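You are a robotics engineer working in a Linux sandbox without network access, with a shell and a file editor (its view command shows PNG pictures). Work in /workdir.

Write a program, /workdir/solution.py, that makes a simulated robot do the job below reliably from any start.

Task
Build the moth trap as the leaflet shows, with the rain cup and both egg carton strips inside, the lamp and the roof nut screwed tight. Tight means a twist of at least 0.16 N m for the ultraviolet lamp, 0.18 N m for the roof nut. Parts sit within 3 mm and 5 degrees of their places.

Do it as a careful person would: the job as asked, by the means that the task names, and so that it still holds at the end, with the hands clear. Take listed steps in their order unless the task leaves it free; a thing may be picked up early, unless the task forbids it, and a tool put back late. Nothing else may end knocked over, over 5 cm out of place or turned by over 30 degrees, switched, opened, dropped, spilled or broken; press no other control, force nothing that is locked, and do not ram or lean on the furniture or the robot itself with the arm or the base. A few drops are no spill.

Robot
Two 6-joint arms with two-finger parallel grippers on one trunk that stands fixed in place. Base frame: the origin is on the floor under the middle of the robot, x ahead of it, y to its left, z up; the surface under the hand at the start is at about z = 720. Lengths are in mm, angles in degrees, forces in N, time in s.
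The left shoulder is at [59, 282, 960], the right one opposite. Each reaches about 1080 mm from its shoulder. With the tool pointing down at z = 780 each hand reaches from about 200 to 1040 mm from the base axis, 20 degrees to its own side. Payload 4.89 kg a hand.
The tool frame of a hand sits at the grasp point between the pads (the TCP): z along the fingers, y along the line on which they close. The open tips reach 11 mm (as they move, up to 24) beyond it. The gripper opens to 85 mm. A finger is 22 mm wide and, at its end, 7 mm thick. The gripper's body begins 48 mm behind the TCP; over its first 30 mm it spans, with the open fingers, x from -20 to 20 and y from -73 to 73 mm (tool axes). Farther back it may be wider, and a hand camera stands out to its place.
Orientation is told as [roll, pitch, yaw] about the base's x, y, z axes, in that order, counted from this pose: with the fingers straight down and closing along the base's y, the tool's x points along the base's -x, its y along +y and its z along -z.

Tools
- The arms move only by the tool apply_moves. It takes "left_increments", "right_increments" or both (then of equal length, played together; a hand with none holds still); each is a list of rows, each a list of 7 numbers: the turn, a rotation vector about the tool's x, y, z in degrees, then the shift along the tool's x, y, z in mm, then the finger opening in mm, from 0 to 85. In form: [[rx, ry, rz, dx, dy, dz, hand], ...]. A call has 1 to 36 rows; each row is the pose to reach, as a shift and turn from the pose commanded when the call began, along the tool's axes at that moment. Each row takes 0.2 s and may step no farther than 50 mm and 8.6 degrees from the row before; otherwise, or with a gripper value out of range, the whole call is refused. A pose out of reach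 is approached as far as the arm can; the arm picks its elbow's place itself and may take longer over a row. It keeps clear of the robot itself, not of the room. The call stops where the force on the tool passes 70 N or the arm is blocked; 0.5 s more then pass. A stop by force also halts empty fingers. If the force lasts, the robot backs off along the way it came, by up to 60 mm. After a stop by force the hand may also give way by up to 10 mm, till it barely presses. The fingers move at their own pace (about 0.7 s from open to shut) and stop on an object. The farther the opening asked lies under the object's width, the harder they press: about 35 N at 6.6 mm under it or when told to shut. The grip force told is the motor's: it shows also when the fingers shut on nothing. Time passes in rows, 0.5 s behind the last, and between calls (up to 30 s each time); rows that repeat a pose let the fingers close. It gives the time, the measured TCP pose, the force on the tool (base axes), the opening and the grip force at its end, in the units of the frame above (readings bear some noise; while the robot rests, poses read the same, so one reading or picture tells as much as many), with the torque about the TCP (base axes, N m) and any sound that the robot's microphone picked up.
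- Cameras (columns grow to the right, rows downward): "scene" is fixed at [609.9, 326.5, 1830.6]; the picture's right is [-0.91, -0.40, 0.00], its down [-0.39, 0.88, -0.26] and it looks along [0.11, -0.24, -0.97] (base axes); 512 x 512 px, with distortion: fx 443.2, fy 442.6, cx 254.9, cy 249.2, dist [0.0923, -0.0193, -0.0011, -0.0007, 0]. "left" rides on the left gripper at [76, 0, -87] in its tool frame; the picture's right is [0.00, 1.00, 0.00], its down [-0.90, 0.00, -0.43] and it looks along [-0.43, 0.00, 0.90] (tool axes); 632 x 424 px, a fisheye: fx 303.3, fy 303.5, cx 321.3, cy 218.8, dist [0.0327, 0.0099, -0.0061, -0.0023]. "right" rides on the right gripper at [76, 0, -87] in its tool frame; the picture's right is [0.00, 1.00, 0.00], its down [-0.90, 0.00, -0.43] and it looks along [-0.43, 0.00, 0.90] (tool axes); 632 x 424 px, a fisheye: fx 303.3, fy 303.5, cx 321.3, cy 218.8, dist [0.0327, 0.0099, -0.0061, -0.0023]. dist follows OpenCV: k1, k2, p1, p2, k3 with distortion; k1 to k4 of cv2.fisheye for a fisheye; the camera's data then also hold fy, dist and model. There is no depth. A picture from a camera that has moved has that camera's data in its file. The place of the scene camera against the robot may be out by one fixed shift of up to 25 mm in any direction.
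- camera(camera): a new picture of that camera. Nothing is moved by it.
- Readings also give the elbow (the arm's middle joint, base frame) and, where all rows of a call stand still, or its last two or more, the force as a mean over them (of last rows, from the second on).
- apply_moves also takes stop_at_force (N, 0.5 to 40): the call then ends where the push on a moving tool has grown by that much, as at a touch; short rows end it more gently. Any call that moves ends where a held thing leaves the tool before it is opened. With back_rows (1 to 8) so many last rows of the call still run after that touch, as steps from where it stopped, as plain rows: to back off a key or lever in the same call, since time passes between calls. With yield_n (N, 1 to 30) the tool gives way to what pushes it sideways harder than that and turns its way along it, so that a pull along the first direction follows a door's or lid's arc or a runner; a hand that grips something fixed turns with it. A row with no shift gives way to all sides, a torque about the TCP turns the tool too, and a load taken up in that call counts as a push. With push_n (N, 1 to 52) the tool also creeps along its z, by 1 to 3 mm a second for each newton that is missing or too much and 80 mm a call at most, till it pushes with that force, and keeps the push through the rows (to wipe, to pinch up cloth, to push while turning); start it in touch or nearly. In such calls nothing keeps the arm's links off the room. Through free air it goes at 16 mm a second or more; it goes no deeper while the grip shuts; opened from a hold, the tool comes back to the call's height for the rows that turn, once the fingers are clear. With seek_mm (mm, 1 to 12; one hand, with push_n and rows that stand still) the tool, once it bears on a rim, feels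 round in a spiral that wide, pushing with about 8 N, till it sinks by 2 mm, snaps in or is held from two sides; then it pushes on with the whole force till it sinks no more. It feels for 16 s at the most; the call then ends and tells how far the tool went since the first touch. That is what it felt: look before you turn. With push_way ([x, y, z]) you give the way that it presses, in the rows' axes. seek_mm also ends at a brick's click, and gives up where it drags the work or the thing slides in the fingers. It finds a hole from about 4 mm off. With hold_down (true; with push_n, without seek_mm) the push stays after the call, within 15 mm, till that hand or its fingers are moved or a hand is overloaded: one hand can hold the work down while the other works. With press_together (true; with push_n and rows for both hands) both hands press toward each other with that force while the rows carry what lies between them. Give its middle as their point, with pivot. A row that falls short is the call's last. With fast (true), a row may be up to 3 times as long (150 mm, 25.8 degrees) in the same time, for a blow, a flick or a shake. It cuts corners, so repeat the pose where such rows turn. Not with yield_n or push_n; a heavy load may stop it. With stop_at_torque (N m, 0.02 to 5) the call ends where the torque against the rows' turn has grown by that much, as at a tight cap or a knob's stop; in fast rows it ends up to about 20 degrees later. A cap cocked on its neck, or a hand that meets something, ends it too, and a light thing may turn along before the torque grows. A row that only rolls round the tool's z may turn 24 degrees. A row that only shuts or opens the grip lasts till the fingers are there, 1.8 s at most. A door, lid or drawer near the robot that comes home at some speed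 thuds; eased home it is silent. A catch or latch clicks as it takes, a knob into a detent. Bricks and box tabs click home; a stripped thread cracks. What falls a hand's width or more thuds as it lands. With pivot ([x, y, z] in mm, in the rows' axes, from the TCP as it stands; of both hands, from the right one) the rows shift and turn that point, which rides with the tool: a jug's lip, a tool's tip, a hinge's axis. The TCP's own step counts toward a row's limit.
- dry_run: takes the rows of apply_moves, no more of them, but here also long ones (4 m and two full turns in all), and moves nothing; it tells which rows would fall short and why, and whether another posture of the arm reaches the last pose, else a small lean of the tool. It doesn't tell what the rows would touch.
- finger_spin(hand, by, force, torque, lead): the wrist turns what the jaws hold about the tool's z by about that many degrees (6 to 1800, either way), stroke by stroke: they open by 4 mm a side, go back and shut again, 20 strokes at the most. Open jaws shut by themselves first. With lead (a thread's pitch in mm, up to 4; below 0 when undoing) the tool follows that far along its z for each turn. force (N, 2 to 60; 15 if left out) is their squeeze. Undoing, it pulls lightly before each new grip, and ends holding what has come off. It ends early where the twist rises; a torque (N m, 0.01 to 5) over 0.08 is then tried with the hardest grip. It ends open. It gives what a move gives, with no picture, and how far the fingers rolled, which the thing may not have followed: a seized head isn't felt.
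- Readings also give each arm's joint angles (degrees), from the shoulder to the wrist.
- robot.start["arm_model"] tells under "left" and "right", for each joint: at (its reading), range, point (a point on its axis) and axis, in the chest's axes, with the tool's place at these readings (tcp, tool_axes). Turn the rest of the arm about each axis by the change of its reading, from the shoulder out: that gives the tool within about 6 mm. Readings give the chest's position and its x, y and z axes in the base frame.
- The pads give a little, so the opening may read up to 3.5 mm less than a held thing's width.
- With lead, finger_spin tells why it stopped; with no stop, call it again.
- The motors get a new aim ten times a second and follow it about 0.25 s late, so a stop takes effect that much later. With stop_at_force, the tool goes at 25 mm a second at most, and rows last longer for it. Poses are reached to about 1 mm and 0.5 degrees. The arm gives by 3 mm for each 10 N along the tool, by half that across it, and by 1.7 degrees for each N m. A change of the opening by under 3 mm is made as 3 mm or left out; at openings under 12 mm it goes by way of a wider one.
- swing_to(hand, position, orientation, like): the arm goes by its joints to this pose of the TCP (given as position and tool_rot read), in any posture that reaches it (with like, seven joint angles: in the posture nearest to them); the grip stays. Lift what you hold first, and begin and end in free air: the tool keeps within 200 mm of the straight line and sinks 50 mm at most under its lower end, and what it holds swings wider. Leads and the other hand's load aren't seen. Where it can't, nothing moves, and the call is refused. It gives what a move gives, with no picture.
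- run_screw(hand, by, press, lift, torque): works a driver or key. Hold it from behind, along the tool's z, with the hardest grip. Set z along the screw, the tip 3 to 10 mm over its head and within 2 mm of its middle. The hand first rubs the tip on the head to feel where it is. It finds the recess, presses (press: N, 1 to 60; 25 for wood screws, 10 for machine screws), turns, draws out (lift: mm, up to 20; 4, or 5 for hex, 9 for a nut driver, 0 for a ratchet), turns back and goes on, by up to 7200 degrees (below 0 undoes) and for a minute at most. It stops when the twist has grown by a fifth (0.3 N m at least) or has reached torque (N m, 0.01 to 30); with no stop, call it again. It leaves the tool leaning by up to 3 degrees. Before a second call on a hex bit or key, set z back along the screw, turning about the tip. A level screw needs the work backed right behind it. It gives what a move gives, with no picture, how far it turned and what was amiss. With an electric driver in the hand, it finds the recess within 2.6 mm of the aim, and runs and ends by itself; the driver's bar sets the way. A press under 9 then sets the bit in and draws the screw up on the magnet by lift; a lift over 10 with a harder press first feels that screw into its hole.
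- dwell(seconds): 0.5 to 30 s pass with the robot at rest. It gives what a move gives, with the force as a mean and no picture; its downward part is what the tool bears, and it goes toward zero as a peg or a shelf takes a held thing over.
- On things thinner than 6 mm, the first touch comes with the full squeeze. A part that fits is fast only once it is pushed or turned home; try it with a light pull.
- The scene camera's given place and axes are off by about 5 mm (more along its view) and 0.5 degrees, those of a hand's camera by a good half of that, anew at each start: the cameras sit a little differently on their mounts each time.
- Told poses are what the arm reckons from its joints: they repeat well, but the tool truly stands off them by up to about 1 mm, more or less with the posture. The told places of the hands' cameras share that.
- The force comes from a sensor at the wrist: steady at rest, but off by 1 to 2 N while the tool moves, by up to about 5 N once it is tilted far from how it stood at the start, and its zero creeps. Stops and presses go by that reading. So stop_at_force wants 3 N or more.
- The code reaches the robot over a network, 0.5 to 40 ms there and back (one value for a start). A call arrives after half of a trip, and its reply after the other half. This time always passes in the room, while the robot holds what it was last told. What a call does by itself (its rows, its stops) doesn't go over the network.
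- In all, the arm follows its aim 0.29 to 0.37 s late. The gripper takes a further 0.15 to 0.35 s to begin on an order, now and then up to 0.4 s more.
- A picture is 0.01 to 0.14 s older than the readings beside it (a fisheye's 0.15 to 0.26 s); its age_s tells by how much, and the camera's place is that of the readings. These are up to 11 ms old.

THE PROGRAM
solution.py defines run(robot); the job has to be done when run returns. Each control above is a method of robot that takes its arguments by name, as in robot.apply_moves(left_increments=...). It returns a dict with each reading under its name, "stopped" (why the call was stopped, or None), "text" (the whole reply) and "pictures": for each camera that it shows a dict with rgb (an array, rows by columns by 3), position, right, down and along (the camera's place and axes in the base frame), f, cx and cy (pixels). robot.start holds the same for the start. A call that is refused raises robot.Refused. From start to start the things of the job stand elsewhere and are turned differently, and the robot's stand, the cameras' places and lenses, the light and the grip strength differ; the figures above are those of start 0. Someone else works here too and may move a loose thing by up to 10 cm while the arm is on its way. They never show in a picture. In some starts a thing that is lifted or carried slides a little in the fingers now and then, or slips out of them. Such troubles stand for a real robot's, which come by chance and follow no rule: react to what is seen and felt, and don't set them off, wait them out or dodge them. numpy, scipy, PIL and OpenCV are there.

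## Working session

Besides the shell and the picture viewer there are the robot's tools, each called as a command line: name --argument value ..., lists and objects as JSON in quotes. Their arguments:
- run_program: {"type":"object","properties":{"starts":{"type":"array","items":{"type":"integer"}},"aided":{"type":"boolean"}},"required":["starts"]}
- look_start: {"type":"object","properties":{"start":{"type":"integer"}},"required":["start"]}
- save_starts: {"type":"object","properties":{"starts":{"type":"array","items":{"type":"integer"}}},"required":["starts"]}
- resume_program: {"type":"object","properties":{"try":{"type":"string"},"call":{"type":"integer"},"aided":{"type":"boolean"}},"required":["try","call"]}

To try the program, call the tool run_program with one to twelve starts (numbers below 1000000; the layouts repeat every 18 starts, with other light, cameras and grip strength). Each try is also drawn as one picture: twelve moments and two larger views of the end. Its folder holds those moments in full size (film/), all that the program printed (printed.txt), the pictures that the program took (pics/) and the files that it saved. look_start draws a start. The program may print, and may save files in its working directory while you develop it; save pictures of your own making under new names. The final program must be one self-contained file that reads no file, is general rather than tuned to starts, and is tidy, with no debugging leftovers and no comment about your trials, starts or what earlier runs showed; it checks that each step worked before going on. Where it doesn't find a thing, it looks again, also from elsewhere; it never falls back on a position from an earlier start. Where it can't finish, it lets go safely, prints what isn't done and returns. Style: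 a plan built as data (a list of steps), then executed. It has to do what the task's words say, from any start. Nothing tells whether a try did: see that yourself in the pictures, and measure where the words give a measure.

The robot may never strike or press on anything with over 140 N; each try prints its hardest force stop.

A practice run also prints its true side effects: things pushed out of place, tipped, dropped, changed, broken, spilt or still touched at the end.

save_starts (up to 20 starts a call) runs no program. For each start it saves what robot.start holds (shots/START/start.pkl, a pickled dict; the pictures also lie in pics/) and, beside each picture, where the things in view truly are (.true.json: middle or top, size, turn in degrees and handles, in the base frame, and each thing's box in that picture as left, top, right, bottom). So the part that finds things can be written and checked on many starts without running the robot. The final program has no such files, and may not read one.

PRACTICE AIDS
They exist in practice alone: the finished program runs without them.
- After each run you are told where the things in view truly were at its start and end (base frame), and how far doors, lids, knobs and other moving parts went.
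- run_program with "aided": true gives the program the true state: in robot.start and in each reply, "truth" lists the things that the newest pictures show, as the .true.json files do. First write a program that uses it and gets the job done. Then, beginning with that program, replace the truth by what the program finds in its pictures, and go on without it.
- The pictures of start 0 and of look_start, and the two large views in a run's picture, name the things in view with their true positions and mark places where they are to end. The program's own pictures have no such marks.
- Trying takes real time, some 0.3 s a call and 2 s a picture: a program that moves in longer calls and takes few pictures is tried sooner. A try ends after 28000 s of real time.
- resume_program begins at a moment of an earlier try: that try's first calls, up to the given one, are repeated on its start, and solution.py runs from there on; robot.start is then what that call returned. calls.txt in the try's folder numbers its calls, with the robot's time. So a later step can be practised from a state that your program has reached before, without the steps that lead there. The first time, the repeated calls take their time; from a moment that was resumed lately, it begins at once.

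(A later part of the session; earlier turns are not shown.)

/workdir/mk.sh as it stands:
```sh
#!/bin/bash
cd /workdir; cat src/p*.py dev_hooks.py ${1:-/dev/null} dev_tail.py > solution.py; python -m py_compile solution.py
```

```bash
cd /workdir && cat src/p3*.py src/p4*.py
```

```text
# ---------------------------------------------------------------- moving

MOST_STRETCH, MOST_ROLL = 808, 165  # what is asked at most of an arm's two long links, and of its wrist
MOST_LEAN, MOST_ROWS = 58, 36       # of the tool; of a call


class Hand:
    """One arm with its gripper and camera."""

    def __init__(self, robot, side):
        self.robot, self.side = robot, side
        self.sign = 1 if side == 'left' else -1
        self.shoulder = np.array([60.0, 420.0 * self.sign, 960.0])     # on the axis of its first joint
        self.lens = Lens()
        self.load = None            # the part that it holds
        self.grasp = None           # that part's pose in the tool frame
        self.grasp_seen = None      # and the pose that its edges show there
        self.opening = 85.0         # the opening last asked for
        self.read(robot.start)

    def read(self, reply):
        roll, pitch, yaw = reply[self.side + '_tool_rot']
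        self.pose = upright(*reply[self.side + '_position'], yaw) @ turn(y=pitch) @ turn(x=roll) @ TOOL_DOWN
        self.gap = reply[self.side + '_finger_gap']
        self.grip_force = reply[self.side + '_finger_force']
        self.force = np.array(reply[self.side + '_force'])
        self.torque = np.array(reply[self.side + '_torque'])
        self.stopped = reply.get('stopped')
        if self.load:
            self.load.pose = self.pose @ self.grasp

    def call(self, control, **arguments):
        try:
            reply = getattr(self.robot, control)(**arguments)
        except self.robot.Refused as refusal:
            raise Trouble(f'the robot refused {control}: {refusal}') from refusal
        self.read(reply)
        if self.load and (self.grip_force < 4 or self.gap < 0.4 * self.load.grip.width):
            part, self.load = self.load, None
            raise Lost(part, 'slipped out of the fingers')
        return reply

    def note_slide(self, drop):
        """Notes that the load hangs so much lower in the fingers than it did."""
        slide = inverse(self.pose) @ shift(z=-drop) @ self.pose
        self.grasp, self.grasp_seen = slide @ self.grasp, slide @ self.grasp_seen
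        self.load.pose = self.pose @ self.grasp

    def posture(self, pose):
        """How far the arm is stretched and the wrist is rolled at this pose of the tool."""
        along = pose[:3, 2]
        wrist = pose[:3, 3] - 242 * along - self.shoulder
        heading = math.atan2(wrist[1], wrist[0]) + self.sign * math.asin(min(1, 138 / math.hypot(*wrist[:2])))
        sideways = np.array([-math.sin(heading), math.cos(heading), 0])
        ahead = np.cross(along, sideways)
        ahead /= np.linalg.norm(ahead)
        roll = math.atan2(np.cross(ahead, pose[:3, 0]) @ along, -ahead @ pose[:3, 0])
        return np.linalg.norm(wrist + 138 * self.sign * sideways - 100 * ahead), math.degrees(roll)

    def reaches(self, pose, spare=0):
        stretch, roll = self.posture(pose)
        return stretch <= MOST_STRETCH - spare and abs(roll) <= MOST_ROLL - spare

    def drawn_in(self, pose):
        """The pose, shifted level towards the shoulder as far as the arm needs."""
        way = (self.shoulder - pose[:3, 3]) * [1, 1, 0]
        for _ in range(100):
            if self.posture(pose)[0] <= MOST_STRETCH:
                break
            pose = shift(*(4 * way / np.linalg.norm(way))) @ pose
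        return pose

    def path(self, target, step):
        """Poses on the straight way to the target, turning the way round that the wrist allows."""
        start = self.pose
        swing = yaw_of(target) - yaw_of(start)
        swing += 360 * round((self.posture(target)[1] - self.posture(start)[1] - swing) / 360)
        lean, way = six_of(inverse(start) @ turn(z=-swing) @ target)[3:], target[:3, 3] - start[:3, 3]
        count = max(1, math.ceil(np.linalg.norm(way) / step), math.ceil((abs(swing) + np.linalg.norm(lean)) / 8))
        poses = []
        for share in np.arange(1, count + 1) / count:
            poses.append(turn(z=share * swing) @ start @ turn(*(share * lean)))
            poses[-1][:3, 3] = start[:3, 3] + share * way
        return poses

    def play(self, poses, **options):
        """Runs through the poses in one call."""
        steps = [six_of(inverse(self.pose) @ pose) for pose in poses]
        rows = [[*map(float, step[3:]), *map(float, step[:3]), float(self.opening)] for step in steps]
        return self.call('apply_moves', **{self.side + '_increments': rows}, **options)

    def move(self, target, step=45.0, **options):
        """Goes straight to the target; tells whether it went all the way."""
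        for _ in range(8):
            poses = self.path(target, step)
            self.play((poses + [target])[:MOST_ROWS], **options)
            if self.stopped or len(poses) < MOST_ROWS:
                break
        return not self.stopped

    def go(self, target, step=45.0, **options):
        """Goes straight to the target, which must lie in free air."""
        for _ in range(2):
            if not self.move(target, step, **options):
                raise Trouble(f'the {self.side} arm was stopped: {self.stopped}')
            if np.linalg.norm((self.pose - target)[:3, 3]) < 4:
                return
        raise Trouble(f'the {self.side} arm fell short of its aim')

    def rise(self, height, step=30.0):
        self.go(self.drawn_in(shift(z=height) @ self.pose), step)

    def set_opening(self, opening):
        self.opening = opening
        self.play([self.pose] * 2)

    def look(self):
        picture = self.robot.camera(camera=self.side)['pictures'][self.side]
        return View(picture, self.lens, self.pose, self.gap)


# ---------------------------------------------------------------- the bench and what stands on it

KIT = ((TUB, 1), (LID, 1), (ROOF, 1), (CUP, 1), (NUT, 1), (LAMP, 1), (STRIP, 2))
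# Places to look from, for the left hand (mirrored for the right): x, y, z, yaw, lean.
SURVEY = ((680, 340, 1020, 0, 2), (790, 330, 1000, 85, -8), (790, 330, 1000, -85, 0), (700, 70, 1000, 0, 0))
LOOKOUTS = ((870, 150, 980, -20, 8), (900, 420, 980, 0, 8), (640, 480, 1000, 10, -12), (620, 200, 1000, -15, -12),
            (760, 0, 1000, -60, -5), (820, 520, 1000, 70, -5))


def standing(pose, z):
    """The pose, set upright with its foot at z."""
    return upright(pose[0, 3], pose[1, 3], z, yaw_of(pose))


class Bench:
    """The two hands, and what is known about the parts on the table."""

    def __init__(self, robot):
        self.hands = [Hand(robot, 'left'), Hand(robot, 'right')]
        self.parts = []
        self.table = TABLE_GUESS
        self.table_room = None      # map: how far each spot of the table is from its edge or from foreign things

    def loose(self, shape):
        return [part for part in self.parts if part.shape is shape and not part.fitted]

    def fitted(self, shape):
        return [part for part in self.parts if part.shape is shape and part.fitted]

    def besides(self, *parts):
        """The other parts that stand on the table or sit in the trap."""
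        held = [hand.load for hand in self.hands]
        return [part for part in self.parts if part not in parts and part not in held and not part.fallen]

    def travel(self, hand, target):
        """Takes the hand to the target, high enough to clear what stands near its way."""
        for other in self.hands:
            home = tool_pose(480, 500 * other.sign, 1020, 0)
            if other is not hand and other.sign * (other.pose[1, 3] - target[1, 3]) < 480 and apart(other.pose, home) > 20:
                self.cruise(other, home)
        self.cruise(hand, target)

    def clear_level(self, hand, way, lean=0.0):
        """How high the tool must be at these places for it and its load to clear what stands there."""
        zones = [(140, -40), (80, tip_reach(hand.gap))]         # how far each part of the hand reaches out, and down
        if max(lean, tilt_of(hand.pose)) > 26:
            zones += [(140, 15), (300, -60)]
        if hand.load:
            points = carried(hand.grasp, corners(hand.load.shape.solids))
            if hand.load.fallen:
                zones.append(np.linalg.norm(points, axis=1).max() + [14, 0])
            else:
                zones.append((np.linalg.norm(hand.load.shape.half) + 14, hand.pose[2, 3] - hand.load.bottom))
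        level = self.table + max(hang for _, hang in zones) + 12
        for part in self.besides():
            distance = level_distance(part.shape.half, carried(inverse(part.pose), way)).min()
            level = max([level] + [part.top + hang + 18 for radius, hang in zones if distance < radius])
        return level

    def cruise(self, hand, target):
        way = np.linspace(hand.pose[:3, 3], target[:3, 3], 40)
        level = max(way[0, 2], way[-1, 2], self.clear_level(hand, way, tilt_of(target)))
        step = 25 if hand.load else 45
        if level > way[0, 2] + 4:
            hand.rise(level - way[0, 2], step)
        if level > way[-1, 2] + 4:
            hand.go(hand.drawn_in(shift(z=level - way[-1, 2]) @ target), step)
        hand.go(target, step)

    def look_from(self, hand, place):
        x, y, z, yaw, lean = place
        self.travel(hand, hand.drawn_in(tool_pose(x, y * hand.sign, z, yaw * hand.sign, lean)))
        return hand.look()

    def spot(self, views, shape, count=1, area=FIELD):
        """Adds up to count parts of this kind that the views show standing on the table."""
        z = self.table + shape.stands
        fits = detect(views, shape, z, area, count, self.parts)
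        self.parts += [Part(shape, standing(found.pose, z)) for found in fits]
        return len(fits)

    def spot_rack(self, views, lamp):
        """Adds the rack and its vanes, which stand in a row beside the lamp."""
        z = self.table + VANE.stands
        guesses = [upright(*lamp.pose[:2, 3], z, yaw) @ shift(y=-RACK_SOCKET) for yaw in range(0, 360, 4)]
        found = max((fit(best_views(views, ROW, guess, 2), ROW, guess, STANDING, 5, [lamp]) for guess in guesses),
                    key=lambda f: f.support * f.score)
        if found.good and apart(found.pose @ shift(y=RACK_SOCKET), lamp.pose) < 8:
            self.parts += [Part(VANE, standing(found.pose, z) @ shift(y=y)) for y in RACK_SLOTS]
            self.parts.append(Part(RACK, standing(found.pose, self.table)))

    def spot_kit(self, views):
        """Adds what the views show of the parts that are still missing; tells whether all are known."""
        for shape, count in KIT:
            if len(self.loose(shape)) < count:
                self.spot(views, shape, count - len(self.loose(shape)))
        if self.loose(LAMP) and not self.loose(RACK):
            self.spot_rack(views, self.loose(LAMP)[0])
        return bool(self.loose(RACK)) and all(len(self.loose(shape)) == count for shape, count in KIT)

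    def survey(self):
        """Looks over the table, finds the parts and works out how the cameras sit."""
        views = {hand: [self.look_from(hand, place) for place in SURVEY] for hand in self.hands}
        for own in views.values():
            learn_table_colour(own)
            find_pads(own)
        every = [view for own in views.values() for view in own]
        self.spot_kit(every)
        marks = [part for part in self.parts if part.shape in (TUB, LID, ROOF, CUP, NUT, LAMP)]
        self.table = np.mean([calibrate(own, marks, self.table) for own in views.values()])
        for part in self.parts:
            part.pose = standing(part.pose, self.table + part.shape.stands)
        for place, hand in [(place, hand) for place in LOOKOUTS for hand in self.hands]:
            if self.spot_kit(every):
                break
            every.append(self.look_from(hand, place))
        self.map_table(every)

    def map_table(self, views):
        wood = np.max([view.from_above(self.table, FIELD, 'wood')[1] for view in views], axis=0) > 0.5
        cells = np.dstack([*(np.indices(wood.shape) + 0.5) * CELL, np.zeros(wood.shape)]) + [FIELD[0], FIELD[2], 0]
        for part in self.parts:
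            wood |= level_distance(part.shape.half, carried(inverse(part.pose), cells)) < 30
        wood = cv2.morphologyEx(wood.astype(np.uint8), cv2.MORPH_CLOSE, np.ones((3, 3), np.uint8))
        self.table_room = cv2.distanceTransform(wood, cv2.DIST_L2, 5) * CELL

    def on_table(self, points):
        """How far the points are from the table's edge and from foreign things."""
        cells = ((points[..., :2] - [FIELD[0], FIELD[2]]) / CELL).astype(int).clip(0, np.array(self.table_room.shape) - 1)
        return self.table_room[cells[..., 0], cells[..., 1]]

    def find(self, shape):
        """A loose part of this kind; if none is known, it is looked for from one place after another."""
        views = []
        for place, hand in [(place, hand) for place in LOOKOUTS + SURVEY for hand in self.hands]:
            if self.loose(shape):
                break
            views.append(self.look_from(hand, place))
            self.spot(views, shape)
        if not self.loose(shape):
            raise Trouble(f'the {shape.name} was not found')
        return self.loose(shape)[0]

    def nearest_hand(self, pose):
        return min(self.hands, key=lambda hand: math.hypot(*(pose[:2, 3] - hand.shoulder[:2])))

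    def look_round(self, x, y):
        """Three views of a place, from different sides."""
        hand, views = self.nearest_hand(shift(x, y)), []
        hand.opening = 85
        for swing in (0, 70, -70):
            tool = hand.drawn_in(tool_pose(x, y, self.table + 200, math.degrees(math.atan2(y - hand.shoulder[1], x)) + swing))
            self.travel(hand, hand.drawn_in(shift(z=max(0, self.clear_level(hand, tool[None, :3, 3]) - tool[2, 3])) @ tool))
            views.append(hand.look())
        return views

    def locate(self, views, part, x, y):
        """Finds a lost part in the views of a place, standing or fallen; tells whether it was there."""
        area, others = (x - 240, x + 240, y - 240, y + 240), self.besides(part)
        known = part.pose if part.fitted else part.origin
        z = part.pose[2, 3] if part.fitted else self.table
        fits = [fit(views, part.shape, known, NEAR, 5, others)] if known is not None else []
        fits = [found for found in fits if found.good and found.expected > 80]
        if part.shape is not VANE:
            fits += detect(views, part.shape, z, area, 1, others)
        upright_fit = max(fits, key=lambda f: f.score, default=None)
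        if not part.fitted and not (upright_fit and upright_fit.support > 0.74):
            backdrops = [Backdrop(view, part.shape, self.table, area, others, lambda p: self.on_table(p) > 2) for view in views]
            found = max(detect_fallen(views, backdrops, part.shape, self.table, others), key=lambda f: f.score, default=None)
            if found and not (upright_fit and upright_fit.score > 0.85 * found.score):
                part.pose, part.lost, part.fallen = found.pose, False, True
                return True
        if upright_fit:
            self.shift_part(part, standing(upright_fit.pose, upright_fit.pose[2, 3]))
            part.lost = part.fallen = False
        return bool(upright_fit)

    def search(self, part):
        """Looks for a lost part, first where it was last seen and then all over the table; gives the views of it."""
        last = part.middle[:2]
        elsewhere = sorted(lattice((700, 900), (-380, 480), spacing=290), key=lambda place: np.linalg.norm(place - last))
        part.fallen = not part.fitted
        for x, y in [last] + elsewhere:
            views = self.look_round(x, y)
            if self.locate(views, part, x, y):
                return views
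        raise Lost(part, 'was not found again')

    def shift_part(self, part, pose):
        """Notes a new pose for a part; what is fitted to it goes along."""
        change = pose @ inverse(part.pose)
        for moved in [p for p in self.parts if p.fitted] if part.fitted else [part]:
            moved.pose = change @ moved.pose

    def look(self, hand):
        """Takes a picture, and measures in it whether the hand's load has slid."""
        view = hand.look()
        if hand.load and hand.load.shape is not VANE and not hand.load.fallen:      # a vane is seen edge on
            seen = view.tool @ hand.grasp_seen
            fits = [fit([view], hand.load.shape, shift(z=-drop) @ seen, SLID, 3.5, self.besides()) for drop in range(0, 16, 2)]
            found = max(fits, key=lambda f: f.score)
            drop = seen[2, 3] - found.pose[2, 3]
            if drop > 1.5 and found.good and (found.score > 1.1 * fits[0].score or seen[2, 3] - fits[0].pose[2, 3] > 1.5):
                hand.note_slide(drop)
        if hand.load:
            view.held = Part(hand.load.shape, hand.load.pose)
        return view

    def look_down_on(self, hand, part, tool, aside=0.0):
        """Looks at a part with the hand turned and as high as at this pose, but with the camera
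        over the part's middle, or so far beside it, as nearly as the arm can."""
        way = (part.pose - tool @ hand.lens.mount)[:3, 3] * [1, 1, 0]
        sideways = tool[:3, 1] * math.copysign(aside, tool[:3, 1] @ (hand.shoulder - tool[:3, 3]))
        tool = hand.drawn_in(shift(*(way + sideways)) @ tool)
        self.travel(hand, hand.drawn_in(shift(z=max(0, self.clear_level(hand, tool[None, :3, 3]) - tool[2, 3])) @ tool))
        return self.look(hand)

    def refine(self, views, part):
        """Measures a part closely from two sides; tells whether it stands where it was last seen."""
        others = self.besides(part)
        near = fit(views[-1:], part.shape, part.pose, UPRIGHT, 5, others)
        if near.expected > 40 and near.support < 0.45:
            return False
        found = fit(views, part.shape, part.pose, UPRIGHT, 3.5, others)
        if found.good:
            self.shift_part(part, standing(found.pose, found.pose[2, 3]))
        return found.good

    def follow(self, view, part):
        """Measures a part that someone may have moved; tells how far it is from where it was last seen."""
        before, others = part.pose, self.besides(part)
        found = fit([view], part.shape, before, UPRIGHT, 8, others)
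        if found.support < 0.75:
            x, y, z = before[:3, 3]
            for elsewhere in detect([view], part.shape, z, (x - 160, x + 160, y - 160, y + 160), 1, others):
                if elsewhere.score > 1.15 * found.score:
                    found = elsewhere
        if not found.good:
            raise Lost(part, 'is not where it was')
        yaw = yaw_of(before) + wrap(yaw_of(found.pose) - yaw_of(before), part.shape.period or 360)
        self.shift_part(part, upright(*found.pose[:2, 3], before[2, 3], yaw))
        return apart(before, part.pose)
```

```bash
cd /workdir && cat src/p5*.py
```

```text
# ---------------------------------------------------------------- picking up and putting down

HIGH_LOOK, LOW_LOOK = 110, 32       # how far over the grip the hand stops to look


def grips(grip, leans):
    """Tool poses, in the part's frame, at which the fingers can shut on it."""
    def height(lean):           # of the pads' middle, with their lowest corner as high as the tips should be
        return grip.tips + 11 * (abs(math.sin(math.radians(lean))) + abs(math.cos(math.radians(lean))))
    return [turn(z=yaw) @ tool_pose(0, offset, height(lean), 0, lean) @ shift(z=11 - tip_reach(grip.width))
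            for lean in leans for yaw in grip.yaws for offset in grip.offsets]


def likenesses(shape, pose):
    """The poses in which the part would look the same."""
    return [pose @ turn(z=yaw) for yaw in np.arange(0, 360, shape.period or 30)]


def effort(bench, hand, part, tool, headroom):
    """How awkward it is to bring the open hand down to this pose; infinite where it cannot be done."""
    if -tool[2, 2] < math.cos(math.radians(MOST_LEAN)) or not hand.reaches(shift(z=headroom) @ tool, 3):
        return math.inf
    points = gripper_points(part.grip.opening)
    if carried(tool, points[points[:, 2] < -15])[:, 2].min() < bench.table + 8:
        return math.inf
    room = room_around(carried(tool, points), bench.besides(part))
    if room < 4:
        return math.inf
    return 0.04 * abs(hand.posture(tool)[1]) + 0.5 * tilt_of(tool) + 0.01 * tilt_of(tool) ** 2 + 2 * max(0, 16 - room)


@dataclass
class Goal:
    """Where a part may be put."""
    poses: list
    headroom: float = 45        # from how far over them the part comes down


def best_pose(bench, hand, part, grasp, goal):
    """The least effort with which the part, so held, can be put at the goal, and its pose then."""
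    efforts = [effort(bench, hand, part, pose @ inverse(grasp), goal.headroom) for pose in goal.poses]
    return min(efforts), goal.poses[int(np.argmin(efforts))]


def choose_grip(bench, part, options, goal, hands=None):
    """The hand and the grip that suit best both for taking the part and for putting it at the goal."""
    ways = sorted(((effort(bench, hand, part, part.pose @ grip, HIGH_LOOK), index, hand, grip)
                   for hand in hands or bench.hands for index, grip in enumerate(options)), key=lambda way: way[:2])
    least, best = math.inf, None
    for taking, _, hand, grip in ways:
        if taking < least:
            total = taking + best_pose(bench, hand, part, inverse(grip), goal)[0]
            if total < least:
                least, best = total, (hand, grip)
    return best


def approach(bench, hand, part, grip):
    """Brings the open hand down round the part, measuring it on the way; tells whether it kept its place."""
    hand.opening = 85
    high = bench.look_down_on(hand, part, shift(z=HIGH_LOOK) @ part.pose @ grip, 70 * (part.shape is VANE))
    if bench.follow(high, part) > 15:
        return False
    hand.opening = max(part.grip.opening, 50)
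    bench.travel(hand, shift(z=LOW_LOOK + 16 * (part.shape is TUB)) @ part.pose @ grip)
    if not bench.refine([high, bench.look(hand)], part):
        return False
    hand.opening = part.grip.opening
    hand.go(shift(z=LOW_LOOK) @ part.pose @ grip)
    hand.go(part.pose @ grip, 3, stop_at_force=6)
    return True


def shut_on(bench, hand, part, grip):
    """Shuts the fingers on the part, which they centre and square, and notes how it sits."""
    hold = part.grip
    hand.set_opening(max(0, hold.width - hold.squeeze))
    if abs(hand.gap - hold.width) > min(3.7, 0.6 * hold.width):
        raise Lost(part, 'is not between the fingers')
    view = hand.look()
    squared = standing(view.tool @ inverse(grip), part.pose[2, 3])
    along = upright(0, 0, 0, yaw_of(view.tool))[:3, 0]
    part.pose = shift(*along * (along @ (part.pose - squared)[:3, 3])) @ squared
    seen = fit([view], part.shape, part.pose, SLID, 3.5, bench.besides(part)).pose
    part.origin = part.pose
    hand.load, hand.grasp, hand.grasp_seen = part, inverse(view.tool) @ part.pose, inverse(view.tool) @ seen


def let_go(hand, part):
    hand.load = None
    hand.set_opening(part.grip.opening)
    if part.grip is VANE.grip:
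        hand.set_opening(6)         # the pads stand it upright if it leans in its slot
    hand.go(shift(z=LOW_LOOK + 10) @ hand.pose, 8)


def take(bench, part, options, goal, hands=None):
    """Shuts a hand on the part and gives that hand; None if no grip suits."""
    for _ in range(4):
        choice = choose_grip(bench, part, options, goal, hands)
        if not choice:
            return None
        hand, grip = choice
        if approach(bench, hand, part, grip):
            shut_on(bench, hand, part, grip)
            return hand
    raise Trouble(f'the {part.shape.name} does not keep still')


def lift(hand, height):
    hand.go(shift(z=height) @ hand.pose, 5, stop_at_force=40)


def hold_at(hand, pose, step=20.0):
    """Brings the load to this pose."""
    hand.go(pose @ inverse(hand.grasp), step)


def free_spots(bench, part, patch, keep_clear=(), roomy=32):
    """Clear spots of the table for a patch of points, near the part and within easy reach; best first."""
    spots = lattice((580, 940), (-560, 620), (bench.table, bench.table), spacing=15)
    points = spots[:, None] + patch
    room = np.min([bench.on_table(points).min(1) + 10] + [
        level_distance(other.shape.half, carried(inverse(other.pose), points)).min(1) - 0.15 * other.shape.height
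        for other in bench.besides(part) + list(keep_clear)], axis=0)
    reach = np.linalg.norm((spots - bench.nearest_hand(part.pose).shoulder)[:, :2], axis=1)
    cost = 0.1 * np.linalg.norm(spots - part.middle, axis=1) + 2 * (reach - 850).clip(0) + 3 * (roomy - room).clip(0)
    cost[(room < 11) | (reach > 895)] = math.inf
    best = []
    while len(best) < 10 and cost.min() < math.inf:
        best.append(shift(*spots[cost.argmin()]))
        cost[np.linalg.norm(spots - best[-1][:3, 3], axis=1) < 70] = math.inf
    if not best:
        raise Trouble(f'there is no room for the {part.shape.name}')
    return best


def resting_place(bench, part, keep_clear=()):
    """Where a loose part can stand: a vane in an empty slot of the rack, any other on the table."""
    if part.shape is VANE:
        slots = [vane.origin for vane in bench.parts if vane.shape is VANE and (vane.fitted or vane is part)]
        return Goal([pose for slot in slots for pose in likenesses(VANE, slot)], 60)
    if part.fallen:
        spots = free_spots(bench, part, footprint((np.linalg.norm(part.shape.half),), np.eye(4)), roomy=50)
        return Goal([spot @ turn(z=yaw) for spot in spots for yaw in range(0, 360, 30)])
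    heading = turn(z=yaw_of(part.pose))
    return Goal(likenesses(part.shape, free_spots(bench, part, footprint(part.shape.half, heading), keep_clear)[0] @ heading))


def ring(radius, count):
    return [(radius * math.cos(a), radius * math.sin(a)) for a in np.arange(count) * 2 * np.pi / count]


def lower(hand, home, force):
    """Lowers the load until it meets this force; gives how far it then is over its home."""
    hand.move(shift(z=-7 - 0.3 * force) @ home @ inverse(hand.grasp), 1.0, stop_at_force=force)
    return hand.load.pose[2, 3] - home[2, 3]


@dataclass
class Socket:
    """How a part goes into its place.  The heights are counted from where it ends."""
    rim: float                  # at which it would rest on the rim
    inside: float = 4           # under which it is past the rim
    force: float = 5            # that takes it there
    slack: float = 4            # how far it may slide in the fingers unseen
    feel: bool = True           # it can be set on the rim without tipping in the fingers


def feel_in(hand, socket, home):
    """Lowers the load past the rim.  If it stops too high, a touch on the rim tells whether it has slid
    in the fingers, and then it is tried round about."""
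    hold_at(hand, shift(z=socket.rim + socket.slack + 2) @ home)
    if lower(hand, home, socket.force) < socket.inside:
        return
    if socket.feel:
        hand.rise(socket.rim + 3, 3)
        beside = shift(*(5 * (home if hand.load.shape is VANE else hand.pose)[:3, 1])) @ home
        hold_at(hand, shift(z=hand.load.pose[2, 3] - beside[2, 3]) @ beside)
        hand.note_slide(lower(hand, beside, 4) + (beside - home)[2, 3] - socket.rim)
        for offset in [(0, 0)] + ring(1.2, 6) + ring(2.4, 8):
            hand.rise(max(3, socket.rim + 3 - (hand.load.pose - home)[2, 3]), 2)
            hold_at(hand, shift(z=socket.rim + 3) @ home @ shift(*offset))
            if lower(hand, home @ shift(*offset), socket.force) < socket.inside:
                return
    raise Trouble(f'the {hand.load.shape.name} does not go into its place')


def put_down(bench, hand, goal):
    """Puts the load at the goal, on the table or in the rack, and lets it go."""
    part = hand.load
    spot = best_pose(bench, hand, part, hand.grasp, goal)[1]
    racked = part.shape is VANE and tilt_of(spot) < 1
    if racked and spot[2, 2] < 0:
        spot, hand.grasp = spot @ END_FOR_END, hand.grasp @ END_FOR_END
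    if racked:
        part.origin = spot
    bench.travel(hand, shift(z=45 if racked else 20) @ spot @ inverse(hand.grasp))
    bench.look(hand)
    if racked:
        feel_in(hand, Socket(RACK.height - VANE.stands, inside=7, force=6, slack=22), spot)
    else:
        hand.move(shift(z=-8) @ spot @ inverse(hand.grasp), 1.0, stop_at_force=4)
    let_go(hand, part)
    part.pose, part.lost = spot, part.fallen


def set_aside(bench, part, keep_clear=()):
    """Moves a loose part to a clear spot within easy reach."""
    hand = take(bench, part, grips(part.grip, (0, -8, 8, -16, 16, -24, 24)), resting_place(bench, part, keep_clear))
    if not hand:
        raise Trouble(f'the {part.shape.name} cannot be gripped')
    lift(hand, 20)
    put_down(bench, hand, resting_place(bench, part, keep_clear))
    bench.follow(hand.look(), part)


# ---------------------------------------------------------------- picking up what has fallen

def settle(bench, part):
    """Makes the pose of a fallen part level, and sets it on the table, where it nearly is so."""
    normal, middle = part.pose[:3, 1] * np.sign(part.pose[2, 1]), part.middle
    if part.shape is VANE and normal[2] > math.cos(math.radians(3)):
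        part.pose = shift(*middle) @ turn(*np.degrees(np.cross(normal, [0, 0, 1]))) @ shift(*-middle) @ part.pose
    if part.bottom < bench.table + 3:
        part.pose = shift(z=bench.table - part.bottom) @ part.pose


def clear_of_floor(part, grip):
    """The grip, raised until the finger tips stay over what the part lies on."""
    tool = part.pose @ grip
    floor = part.bottom + 2
    if part.shape is VANE:
        floor = max(part.bottom + 0.5, (tool @ shift(z=tip_reach(part.grip.width) - 11))[2, 3] - 5)
    return inverse(part.pose) @ shift(z=max(0, floor - carried(tool, finger_tips(part.grip.width))[:, 2].min())) @ tool


def grips_as_it_lies(part):
    """The grips from above that a fallen part allows."""
    most = 16 if part.shape in (LID, ROOF) else 180
    options = grips(part.grip, range(-most, most + 1, 4 if part.shape.period else 8))
    aslant = [grip for grip in options if abs(grip[2, 2]) < 0.8]
    options += [shift(z=-lower) @ grip for grip in aslant for lower in {VANE: (22,), LAMP: (30, 62)}.get(part.shape, ())]
    if part.shape is VANE:
        options += [END_FOR_END @ grip for grip in options]
    tools = [(part.pose @ grip, grip) for grip in options]
    return [grip for tool, grip in tools if -tool[2, 2] > math.cos(math.radians(MOST_LEAN)) and abs(tool[2, 1]) < 0.53]


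def grips_anyhow(part):
    """Grips round the middle of a small part, whichever way it lies."""
    return [inverse(part.pose) @ tool_pose(*part.middle, yaw, lean) @ turn(x=side) @ shift(z=8 - tip_reach(part.grip.width))
            for yaw, lean, side in lattice((0, 345), (-15, 30), (-30, 30), spacing=15) if part.shape in (CUP, NUT)]


def set_on_table(bench, part, spot, attitude):
    """The pose in which the part, in this attitude, touches the table with its middle over the spot."""
    pose = spot @ attitude @ shift(z=-part.shape.height / 2)
    return shift(z=bench.table - Part(part.shape, pose).bottom) @ pose


def open_spots(bench, part):
    size = math.hypot(part.shape.height / 2, part.shape.half[0])
    spots = free_spots(bench, part, footprint((size,), np.eye(4)), roomy=70)
    return [spot @ turn(z=yaw) for spot in spots for yaw in range(0, 360, 30)]


def open_place(bench, part):
    """Poses on the open table in which the part lies as it does now."""
    return Goal([set_on_table(bench, part, spot, shift(*-part.pose[:3, 3]) @ part.pose) for spot in open_spots(bench, part)[:36]])


def lying_place(bench, part):
    """Poses on the open table in which the part lies so that it can be stood up."""
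    turning = grips(replace(part.grip, yaws=(90, 270)), (-54, -36, 36, 54))

    def awkwardness(pose):
        laid = Part(part.shape, pose, fallen=True)
        efforts = [effort(bench, bench.nearest_hand(pose), laid, pose @ clear_of_floor(laid, grip), HIGH_LOOK) for grip in turning]
        return np.minimum(sorted(efforts)[:2], 200).sum()
    poses = [set_on_table(bench, part, spot, turn(x=tilt)) for spot in open_spots(bench, part) for tilt in (-90, 90)]
    return Goal(sorted(poses, key=awkwardness)[:40])


def shut_on_fallen(bench, hand, part, grip, views):
    """Measures a fallen part once more from near by, feels down to it and shuts the fingers on it."""
    def over(height):           # back from the grip, square to the line on which the fingers close
        tool = part.pose @ clear_of_floor(part, grip)
        return shift(*(height * ([0, 0, 1] - tool[2, 1] * tool[:3, 1]))) @ tool
    hand.opening = 85
    bench.travel(hand, over(70))
    found = fit(views + [hand.look()], part.shape, part.pose, LOOSE, 5, bench.besides(part))
    if not found.good:
        raise Lost(part, 'is not where it was')
    spin = six_of(inverse(part.pose) @ found.pose)[5] * (not part.shape.period)
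    part.pose = found.pose @ turn(z=-spin)
    settle(bench, part)
    hand.opening = part.grip.opening
    hand.go(over(30), 20)
    if not (hand.move(over(10), 3, stop_at_force=5) and hand.move(over(-3 * (part.shape is VANE)), 0.7, stop_at_force=4)):
        if hand.pose[2, 3] > over(8)[2, 3]:
            raise Lost(part, 'cannot be reached')
        floor = carried(hand.pose, finger_tips(hand.gap))[:, 2].min()
        if part.shape is VANE and abs(floor - part.bottom) < 4:
            part.pose = shift(z=floor - part.bottom) @ part.pose
        hand.play([shift(z=0.4 + floor - carried(hand.pose, finger_tips(part.grip.width))[:, 2].min()) @ hand.pose] * 2)
    for width in (part.grip.width, 0.6 * part.grip.width):
        hand.set_opening(max(0, width - part.grip.squeeze))
        if hand.grip_force > 8:
            hand.load, hand.grasp = part, inverse(hand.pose) @ part.pose
            return
    raise Lost(part, 'is not between the fingers')


def stand_up(bench, part, views):
    """Stands a fallen part up; where that cannot be done in one move, takes it to where it can."""
    if not part.shape.period:       # round: its x axis is put level
        part.pose = part.pose @ turn(z=math.degrees(math.atan2(-part.pose[2, 0], part.pose[2, 1])))
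    settle(bench, part)
    proper = grips_as_it_lies(part)
    for place, options in ((resting_place, proper), (lying_place, proper), (open_place, proper), (open_place, grips_anyhow(part))):
        goal = place(bench, part)
        goal.poses += [pose @ END_FOR_END for pose in goal.poses if part.shape is VANE]
        raised = [clear_of_floor(part, grip) for grip in options]
        choice = choose_grip(bench, part, raised, goal)
        if choice:
            hand, grip = choice
            shut_on_fallen(bench, hand, part, next(plain for plain, high in zip(options, raised) if high is grip), views)
            lift(hand, 30)
            put_down(bench, hand, goal)
            return
    raise Lost(part, 'cannot be gripped where it lies')


def retrieve(bench, part):
    """Finds a lost part, and sees to it that it stands where it can be taken."""
    for _ in range(4):
        views = bench.search(part)
        if not part.fallen:
            return
        part.lost = True
        stand_up(bench, part, views)
    raise Lost(part, 'does not stay upright')
```

```bash
cd /workdir && cat src/p6*.py src/p7*.py
```

```text
# ---------------------------------------------------------------- the steps of the job

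def workable(bench, pose, reach):
    """Whether a tub at this pose is near enough to the shoulders of the arms that will bring these kinds of parts."""
    def distance(hand, place):
        return math.hypot(*(place[:2, 3] - hand.shoulder[:2]))
    return all(distance(min(bench.hands, key=lambda hand: distance(hand, part.pose)), pose) <= most
               for shape, most in reach.items() for part in bench.loose(shape))


def swept(tub, goal):
    """The tub at stations along its way to the goal."""
    way, swing = (goal - tub.pose)[:3, 3], wrap(yaw_of(goal) - yaw_of(tub.pose))
    return [Part(TUB, shift(*(share * way)) @ tub.pose @ turn(z=share * swing)) for share in (0.25, 0.5, 0.75, 1)]


def building_spot(bench, tub, reach):
    """A workable spot for the tub, with the least to be cleared away; and what that is."""
    others = [part for part in bench.besides(tub) if not part.fitted]
    patches = [footprint(part.shape.half, part.pose) for part in others]
    points, firsts = np.vstack(patches), np.cumsum([0] + [len(patch) for patch in patches[:-1]])
    penalty = np.array([{RACK: 1e6, VANE: 1e6, LAMP: 1e6, LID: 300, ROOF: 140}.get(part.shape, 100) for part in others])
    least, best = 1e6, None
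    for x, y, swing in lattice((685, 880), (-235, 170), (-45, 45), spacing=15):
        goal = upright(x, y, tub.pose[2, 3], yaw_of(tub.pose) + swing)
        if not workable(bench, goal, reach) or bench.on_table(footprint(TUB.half, goal)).min() < 15:
            continue
        distances = [level_distance(TUB.half, carried(inverse(station.pose), points)) for station in swept(tub, goal)]
        room = np.minimum.reduceat(np.min(distances, axis=0), firsts)
        final_room = np.minimum.reduceat(distances[-1], firsts)
        blocked = (room < 6) | (final_room < 14)
        cost = penalty @ blocked + 0.15 * apart(goal, tub.pose) + 0.25 * abs(swing) - final_room[~blocked].min(initial=40)
        if cost < least:
            least, best = cost, (goal, [part for part, block in zip(others, blocked) if block])
    if not best:
        raise Trouble('there is no room for the tub within reach')
    return best


def draw_tub_near(bench, reach):
    """Slides the tub to where the arms can work on it, clearing its way first."""
    tub = bench.find(TUB) if not bench.fitted(TUB) else bench.fitted(TUB)[0]
    tub.fitted = True
    for _ in range(3):
        if workable(bench, shift(-3) @ tub.pose, reach):
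            return
        goal, in_the_way = building_spot(bench, tub, reach)
        for part in in_the_way:
            set_aside(bench, part, swept(tub, goal))
        hand = take(bench, tub, grips(TUB.grip, (0,)), Goal([goal]))
        if not hand:
            raise Trouble('the tub cannot be gripped')
        start = tub.pose
        goal, in_the_way = building_spot(bench, tub, reach)
        if not in_the_way:
            hand.move(goal @ inverse(hand.grasp), 5, stop_at_force=20)
        end = standing(tub.pose, start[2, 3])
        let_go(hand, tub)
        tub.pose = start
        bench.shift_part(tub, end)
    raise Trouble('the tub does not come within reach')


def find_fences(bench):
    """Looks into the tub to tell which way its fences run."""
    tub = bench.fitted(TUB)[0]
    hand = min(bench.hands, key=lambda hand: hand.posture(tool_pose(*tub.pose[:3, 3], 0))[0])
    hand.opening, views = 85, []
    for yaw in (20, -60):
        bench.travel(hand, hand.drawn_in(tool_pose(*tub.pose[:2, 3], bench.table + 150, yaw * hand.sign)))
        views.append(hand.look())
        bench.follow(views[-1], tub)
    ways = [fit(views, FENCES, tub.pose @ turn(z=yaw), STANDING * [0.01, 0.01, 1, 1, 1, 0.01], 2.5) for yaw in (0, 90)]
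    tub.pose = tub.pose @ turn(z=90 * (ways[1].support > ways[0].support))


@dataclass
class Seat:
    """A place in the trap."""
    shape: Shape                # the kind of part that goes there
    base: Shape                 # the part that takes it
    pose: np.ndarray            # in that part's frame
    socket: Socket
    headroom: float             # how far over this pose the part is clear of the trap
    blind: bool = False         # the part hides the base from the hand that holds it
    pitch: float = 0            # of its thread
    twist: float = 0            # in N m, to which it is tightened


def goal_of(bench, seat):
    return Goal(likenesses(seat.shape, bench.fitted(seat.base)[0].pose @ seat.pose), seat.headroom)


def measure_base(bench, hand, seat, tool):
    """Measures the base from two sides, with the hand turned as at this pose at the seat."""
    base = bench.fitted(seat.base)[0]
    tool = inverse(base.pose) @ tool
    high = bench.look_down_on(hand, base, shift(z=seat.headroom + 50 * seat.blind) @ base.pose @ tool)
    bench.follow(high, base)
    bench.travel(hand, shift(z=seat.headroom) @ base.pose @ tool)
    if not seat.blind:
        hand.go(shift(z=seat.socket.rim + seat.socket.slack + 8) @ base.pose @ tool, 20)
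    if not bench.refine([high, bench.look(hand)], base):
        raise Lost(base, 'is not where it was')


def check_trap_stays(bench, hand, tool):
    """Looks past a wide load at the side of the trap, which must be where it was measured."""
    part = (bench.fitted(LID) or bench.fitted(TUB))[0]
    found = fit([bench.look_down_on(hand, part, tool, 190)], part.shape, part.pose, NEAR, 5, bench.besides(part))
    if found.expected > 25 and found.support < 0.4:
        raise Lost(part, 'is not where it was')


def fetch(bench, seat):
    """Picks up a part for the seat; gives the hand."""
    part = bench.find(seat.shape)
    options = grips(part.grip, (0, -8, 8, -16, 16) if seat.shape in (CUP, LID, ROOF) else (0,))
    if not choose_grip(bench, part, options, goal_of(bench, seat)) and part.shape is not VANE:
        set_aside(bench, part)
    choice = choose_grip(bench, part, options, goal_of(bench, seat))
    if not choice:
        raise Trouble(f'the {part.shape.name} cannot be gripped')
    hand, grip = choice
    if seat.blind:
        hand.opening = 85
        measure_base(bench, hand, seat, best_pose(bench, hand, part, inverse(grip), goal_of(bench, seat))[1] @ grip)
    if not take(bench, part, options, goal_of(bench, seat), [hand]):
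        raise Trouble(f'the {part.shape.name} has moved out of reach')
    lift(hand, 30)
    return hand


def line_up(bench, hand, seat):
    """Holds the load over the seat; gives the pose that it is to end in."""
    base = bench.fitted(seat.base)[0]
    place = inverse(base.pose) @ best_pose(bench, hand, hand.load, hand.grasp, goal_of(bench, seat))[1]
    tool = base.pose @ place @ inverse(hand.grasp)
    if seat.blind:
        check_trap_stays(bench, hand, shift(z=seat.headroom) @ tool)
        bench.travel(hand, shift(z=seat.socket.rim + 16) @ tool)
        bench.look(hand)
    else:
        measure_base(bench, hand, seat, tool)
    return base.pose @ place


def screw_home(hand, seat):
    """Starts the thread under a light push, then spins the part until the wrist feels the twist."""
    part, start, hand.load = hand.load, hand.pose, None
    length = 360 * seat.socket.inside / seat.pitch
    for _ in range(3):
        for _ in range(5):
            hand.play([hand.pose @ turn(z=angle) for angle in (8, 16, 24, 24)], push_n=6)
        rolled, tight = 120, False
        while rolled < length + 360 and not tight:
            text = hand.call('finger_spin', hand=hand.side, by=1080, force=20, torque=seat.twist, lead=seat.pitch)['text']
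            rolled += max(90, abs(float(re.search(r'rolled: (-?[\d.]+)', text).group(1))))
            tight = 'rose' in text
        if tight and rolled > 0.4 * length:
            return
        if tight:                   # it has jammed askew
            hand.call('finger_spin', hand=hand.side, by=-rolled, force=40, lead=-seat.pitch)
        hand.set_opening(part.grip.opening)
        hand.go(start)
        hand.set_opening(part.grip.width - part.grip.squeeze)
    hand.load = part
    raise Trouble(f'the {part.shape.name} does not come tight')


def confirm(bench, hand, part):
    """Checks in pictures that the part which the hand has let go sits in its place."""
    views, hand.opening = [hand.look()], 85
    for aside in (70 * (part.shape is VANE), 110):
        views.append(bench.look_down_on(hand, part, shift(z=60 * (len(views) == 1)) @ hand.pose, aside))
        found = fit(views, part.shape, part.pose, LOOSE, 3.5, bench.besides(part))
        middle = shift(z=part.shape.height / 2)
        tell(hand, part.shape.name)
        if found.good and np.linalg.norm(((found.pose - part.pose) @ middle)[:3, 3]) < 4.5 and tilt_of(found.pose) < 5:
            return
    part.fitted = False
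    raise Lost(part, 'does not sit in its place')


def install(bench, seat):
    """Fetches a part, fits it into its seat and checks that it sits there."""
    hand = fetch(bench, seat)
    part, home = hand.load, line_up(bench, hand, seat)
    feel_in(hand, seat.socket, home)
    if seat.pitch:
        screw_home(hand, seat)
    let_go(hand, part)
    part.pose, part.fitted = home, True
    confirm(bench, hand, part)


# ---------------------------------------------------------------- the plan

ATTEMPTS = 5


def make_plan():
    """The steps of the job in the leaflet's order: what is done, the function that does it, and its arguments."""
    cup = Seat(CUP, TUB, shift(z=4), Socket(16, force=8), 90)
    strips = [Seat(STRIP, TUB, shift(0, y, 4), Socket(5, inside=2.5), 90) for y in (50, -50)]
    lid = Seat(LID, TUB, shift(z=48), Socket(15, inside=2.5, force=38, feel=False), 45, blind=True)
    lamp = Seat(LAMP, LID, shift(z=44), Socket(12, inside=10.5), 45, pitch=3, twist=0.24)
    vanes = [Seat(VANE, LID, turn(z=angle) @ shift(51.5, 0, 30), Socket(15, force=13, slack=22), 160)
             for angle in (0, 90, 180, 270)]
    roof = Seat(ROOF, LAMP, shift(z=92), Socket(30), 45, blind=True)
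    nut = Seat(NUT, ROOF, shift(z=20), Socket(10, inside=8.5), 30, pitch=1, twist=0.26)
    return [
        ('find the parts', Bench.survey),
        ('bring the tub within reach', draw_tub_near, {CUP: 880, STRIP: 845}),
        ('find its fences', find_fences),
        ('set the rain cup on its peg', install, cup),
        *[(f'lay egg carton strip {number} in its fence', install, seat) for number, seat in enumerate(strips, 1)],
        ('bring the tub nearer', draw_tub_near, {LID: 860, LAMP: 850, VANE: 785, ROOF: 866, NUT: 866}),
        ('press the funnel lid on', install, lid),
        ('screw the lamp in tight', install, lamp),
        *[(f'stand vane {number} in its slot', install, seat) for number, seat in enumerate(vanes, 1)],
        ('put the roof on', install, roof),
        ('screw the roof nut on tight', install, nut),
    ]


def recover(bench):
    """After trouble: empties the hands, takes them up and looks for what is lost."""
    for hand in bench.hands:
        if hand.grip_force > 4 and (not hand.load or hand.load.shape is TUB):
            hand.load = None
            hand.set_opening(min(85, hand.gap + 10))
        height = bench.clear_level(hand, hand.pose[None, :3, 3]) - hand.pose[2, 3]
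        if height > 0:
            hand.rise(height, 10)
        if hand.load:
            put_down(bench, hand, resting_place(bench, hand.load))
    for part in [part for part in bench.parts if part.lost]:
        retrieve(bench, part)


def carry_out(bench, words, action, *arguments):
    """Does one step, trying again after trouble; tells whether it was done."""
    for attempt in range(ATTEMPTS):
        try:
            if attempt:
                recover(bench)
            action(bench, *arguments)
            return True
        except Trouble as trouble:
            print(f'{words}: {trouble}')
    return False


def withdraw(bench):
    """Takes both hands clear of the table."""
    for hand in bench.hands:
        hand.opening = 85
        bench.cruise(hand, tool_pose(480, 500 * hand.sign, 1050, 0))


def run(robot):
    bench, plan = Bench(robot), make_plan()
    while plan and carry_out(bench, *plan[0]):
        plan.pop(0)
    carry_out(bench, 'take the hands clear', withdraw)
    print('Not done: ' + '; '.join(step[0] for step in plan) if plan else 'The moth trap is built.')
```

```bash
cd /workdir && ./mk.sh body_drop.py && cat lg.sh sm.sh sx.py sf.py && ls runs | tail -3
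```

```text
#!/bin/bash
# lg.sh dir from to
awk -v a=$2 -v b=$3 '/^#/{n=substr($1,2)+0} n>=a && n<=b' /workdir/runs/$1/log.txt | sed -E 's/ +/ /g; s/\[ /[/g; s/ \]/]/g; s/apply_ \{.(left|right)_increments.: ./\1 /; s/-0\.0([],])/0\1/g; s/0\.0([],])/0\1/g; s/, /,/g; s/ \+-\[.*//' | cut -c1-${4:-230}
#!/bin/bash
# sm.sh dir from to : fits, loads and marks only
/workdir/lg.sh $1 $2 $3 ${4:-150} | awk '/ look /{n=$3; next} /^ fit|^ load|^ left|=====|Trouble|^!|stopped|left the tool/{print n, $0}' | sed -E 's/ ?d\[/ d[/; s/egg carton //; s/ultraviolet //; s/funnel //' | cut -c1-${4:-150}
# sx.py scale cols dir:num ...
from vis import *
from dev import tile
import sys
fs=[glob.glob(f'runs/{a.split(":")[0]}/{int(a.split(":")[1]):03d}[lr].pkl')[0] for a in sys.argv[3:]]
tile([overlay(load(f),[],scale=float(sys.argv[1])) for f in fs],int(sys.argv[2]),'v/m.png')
# sf.py dir scale cols crop(x0,y0,x1,y1|0) names...  : pictures with the last fits drawn in
from vis import *
from dev import tile
import sys
d=sys.argv[1]; sc=float(sys.argv[2]); cols=int(sys.argv[3]); crop=eval(sys.argv[4])
F=pickle.load(open(f'runs/{d}/fits.pkl','rb')); S={s.name:s for s in list(globals().values()) if isinstance(s,Shape)}
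ims=[]
for n in sys.argv[5:]:
    for f in sorted(glob.glob(f'runs/{d}/{int(n):03d}[lr].pkl')):
        v=load(f); last={k:p for m,k,p in F if m==v.name}
        ims.append(overlay(v,[(S[k],p) for k,p in last.items()],crop,sc))
tile(ims,cols,'v/m.png')
027_start11
027_start15
027_start17
```

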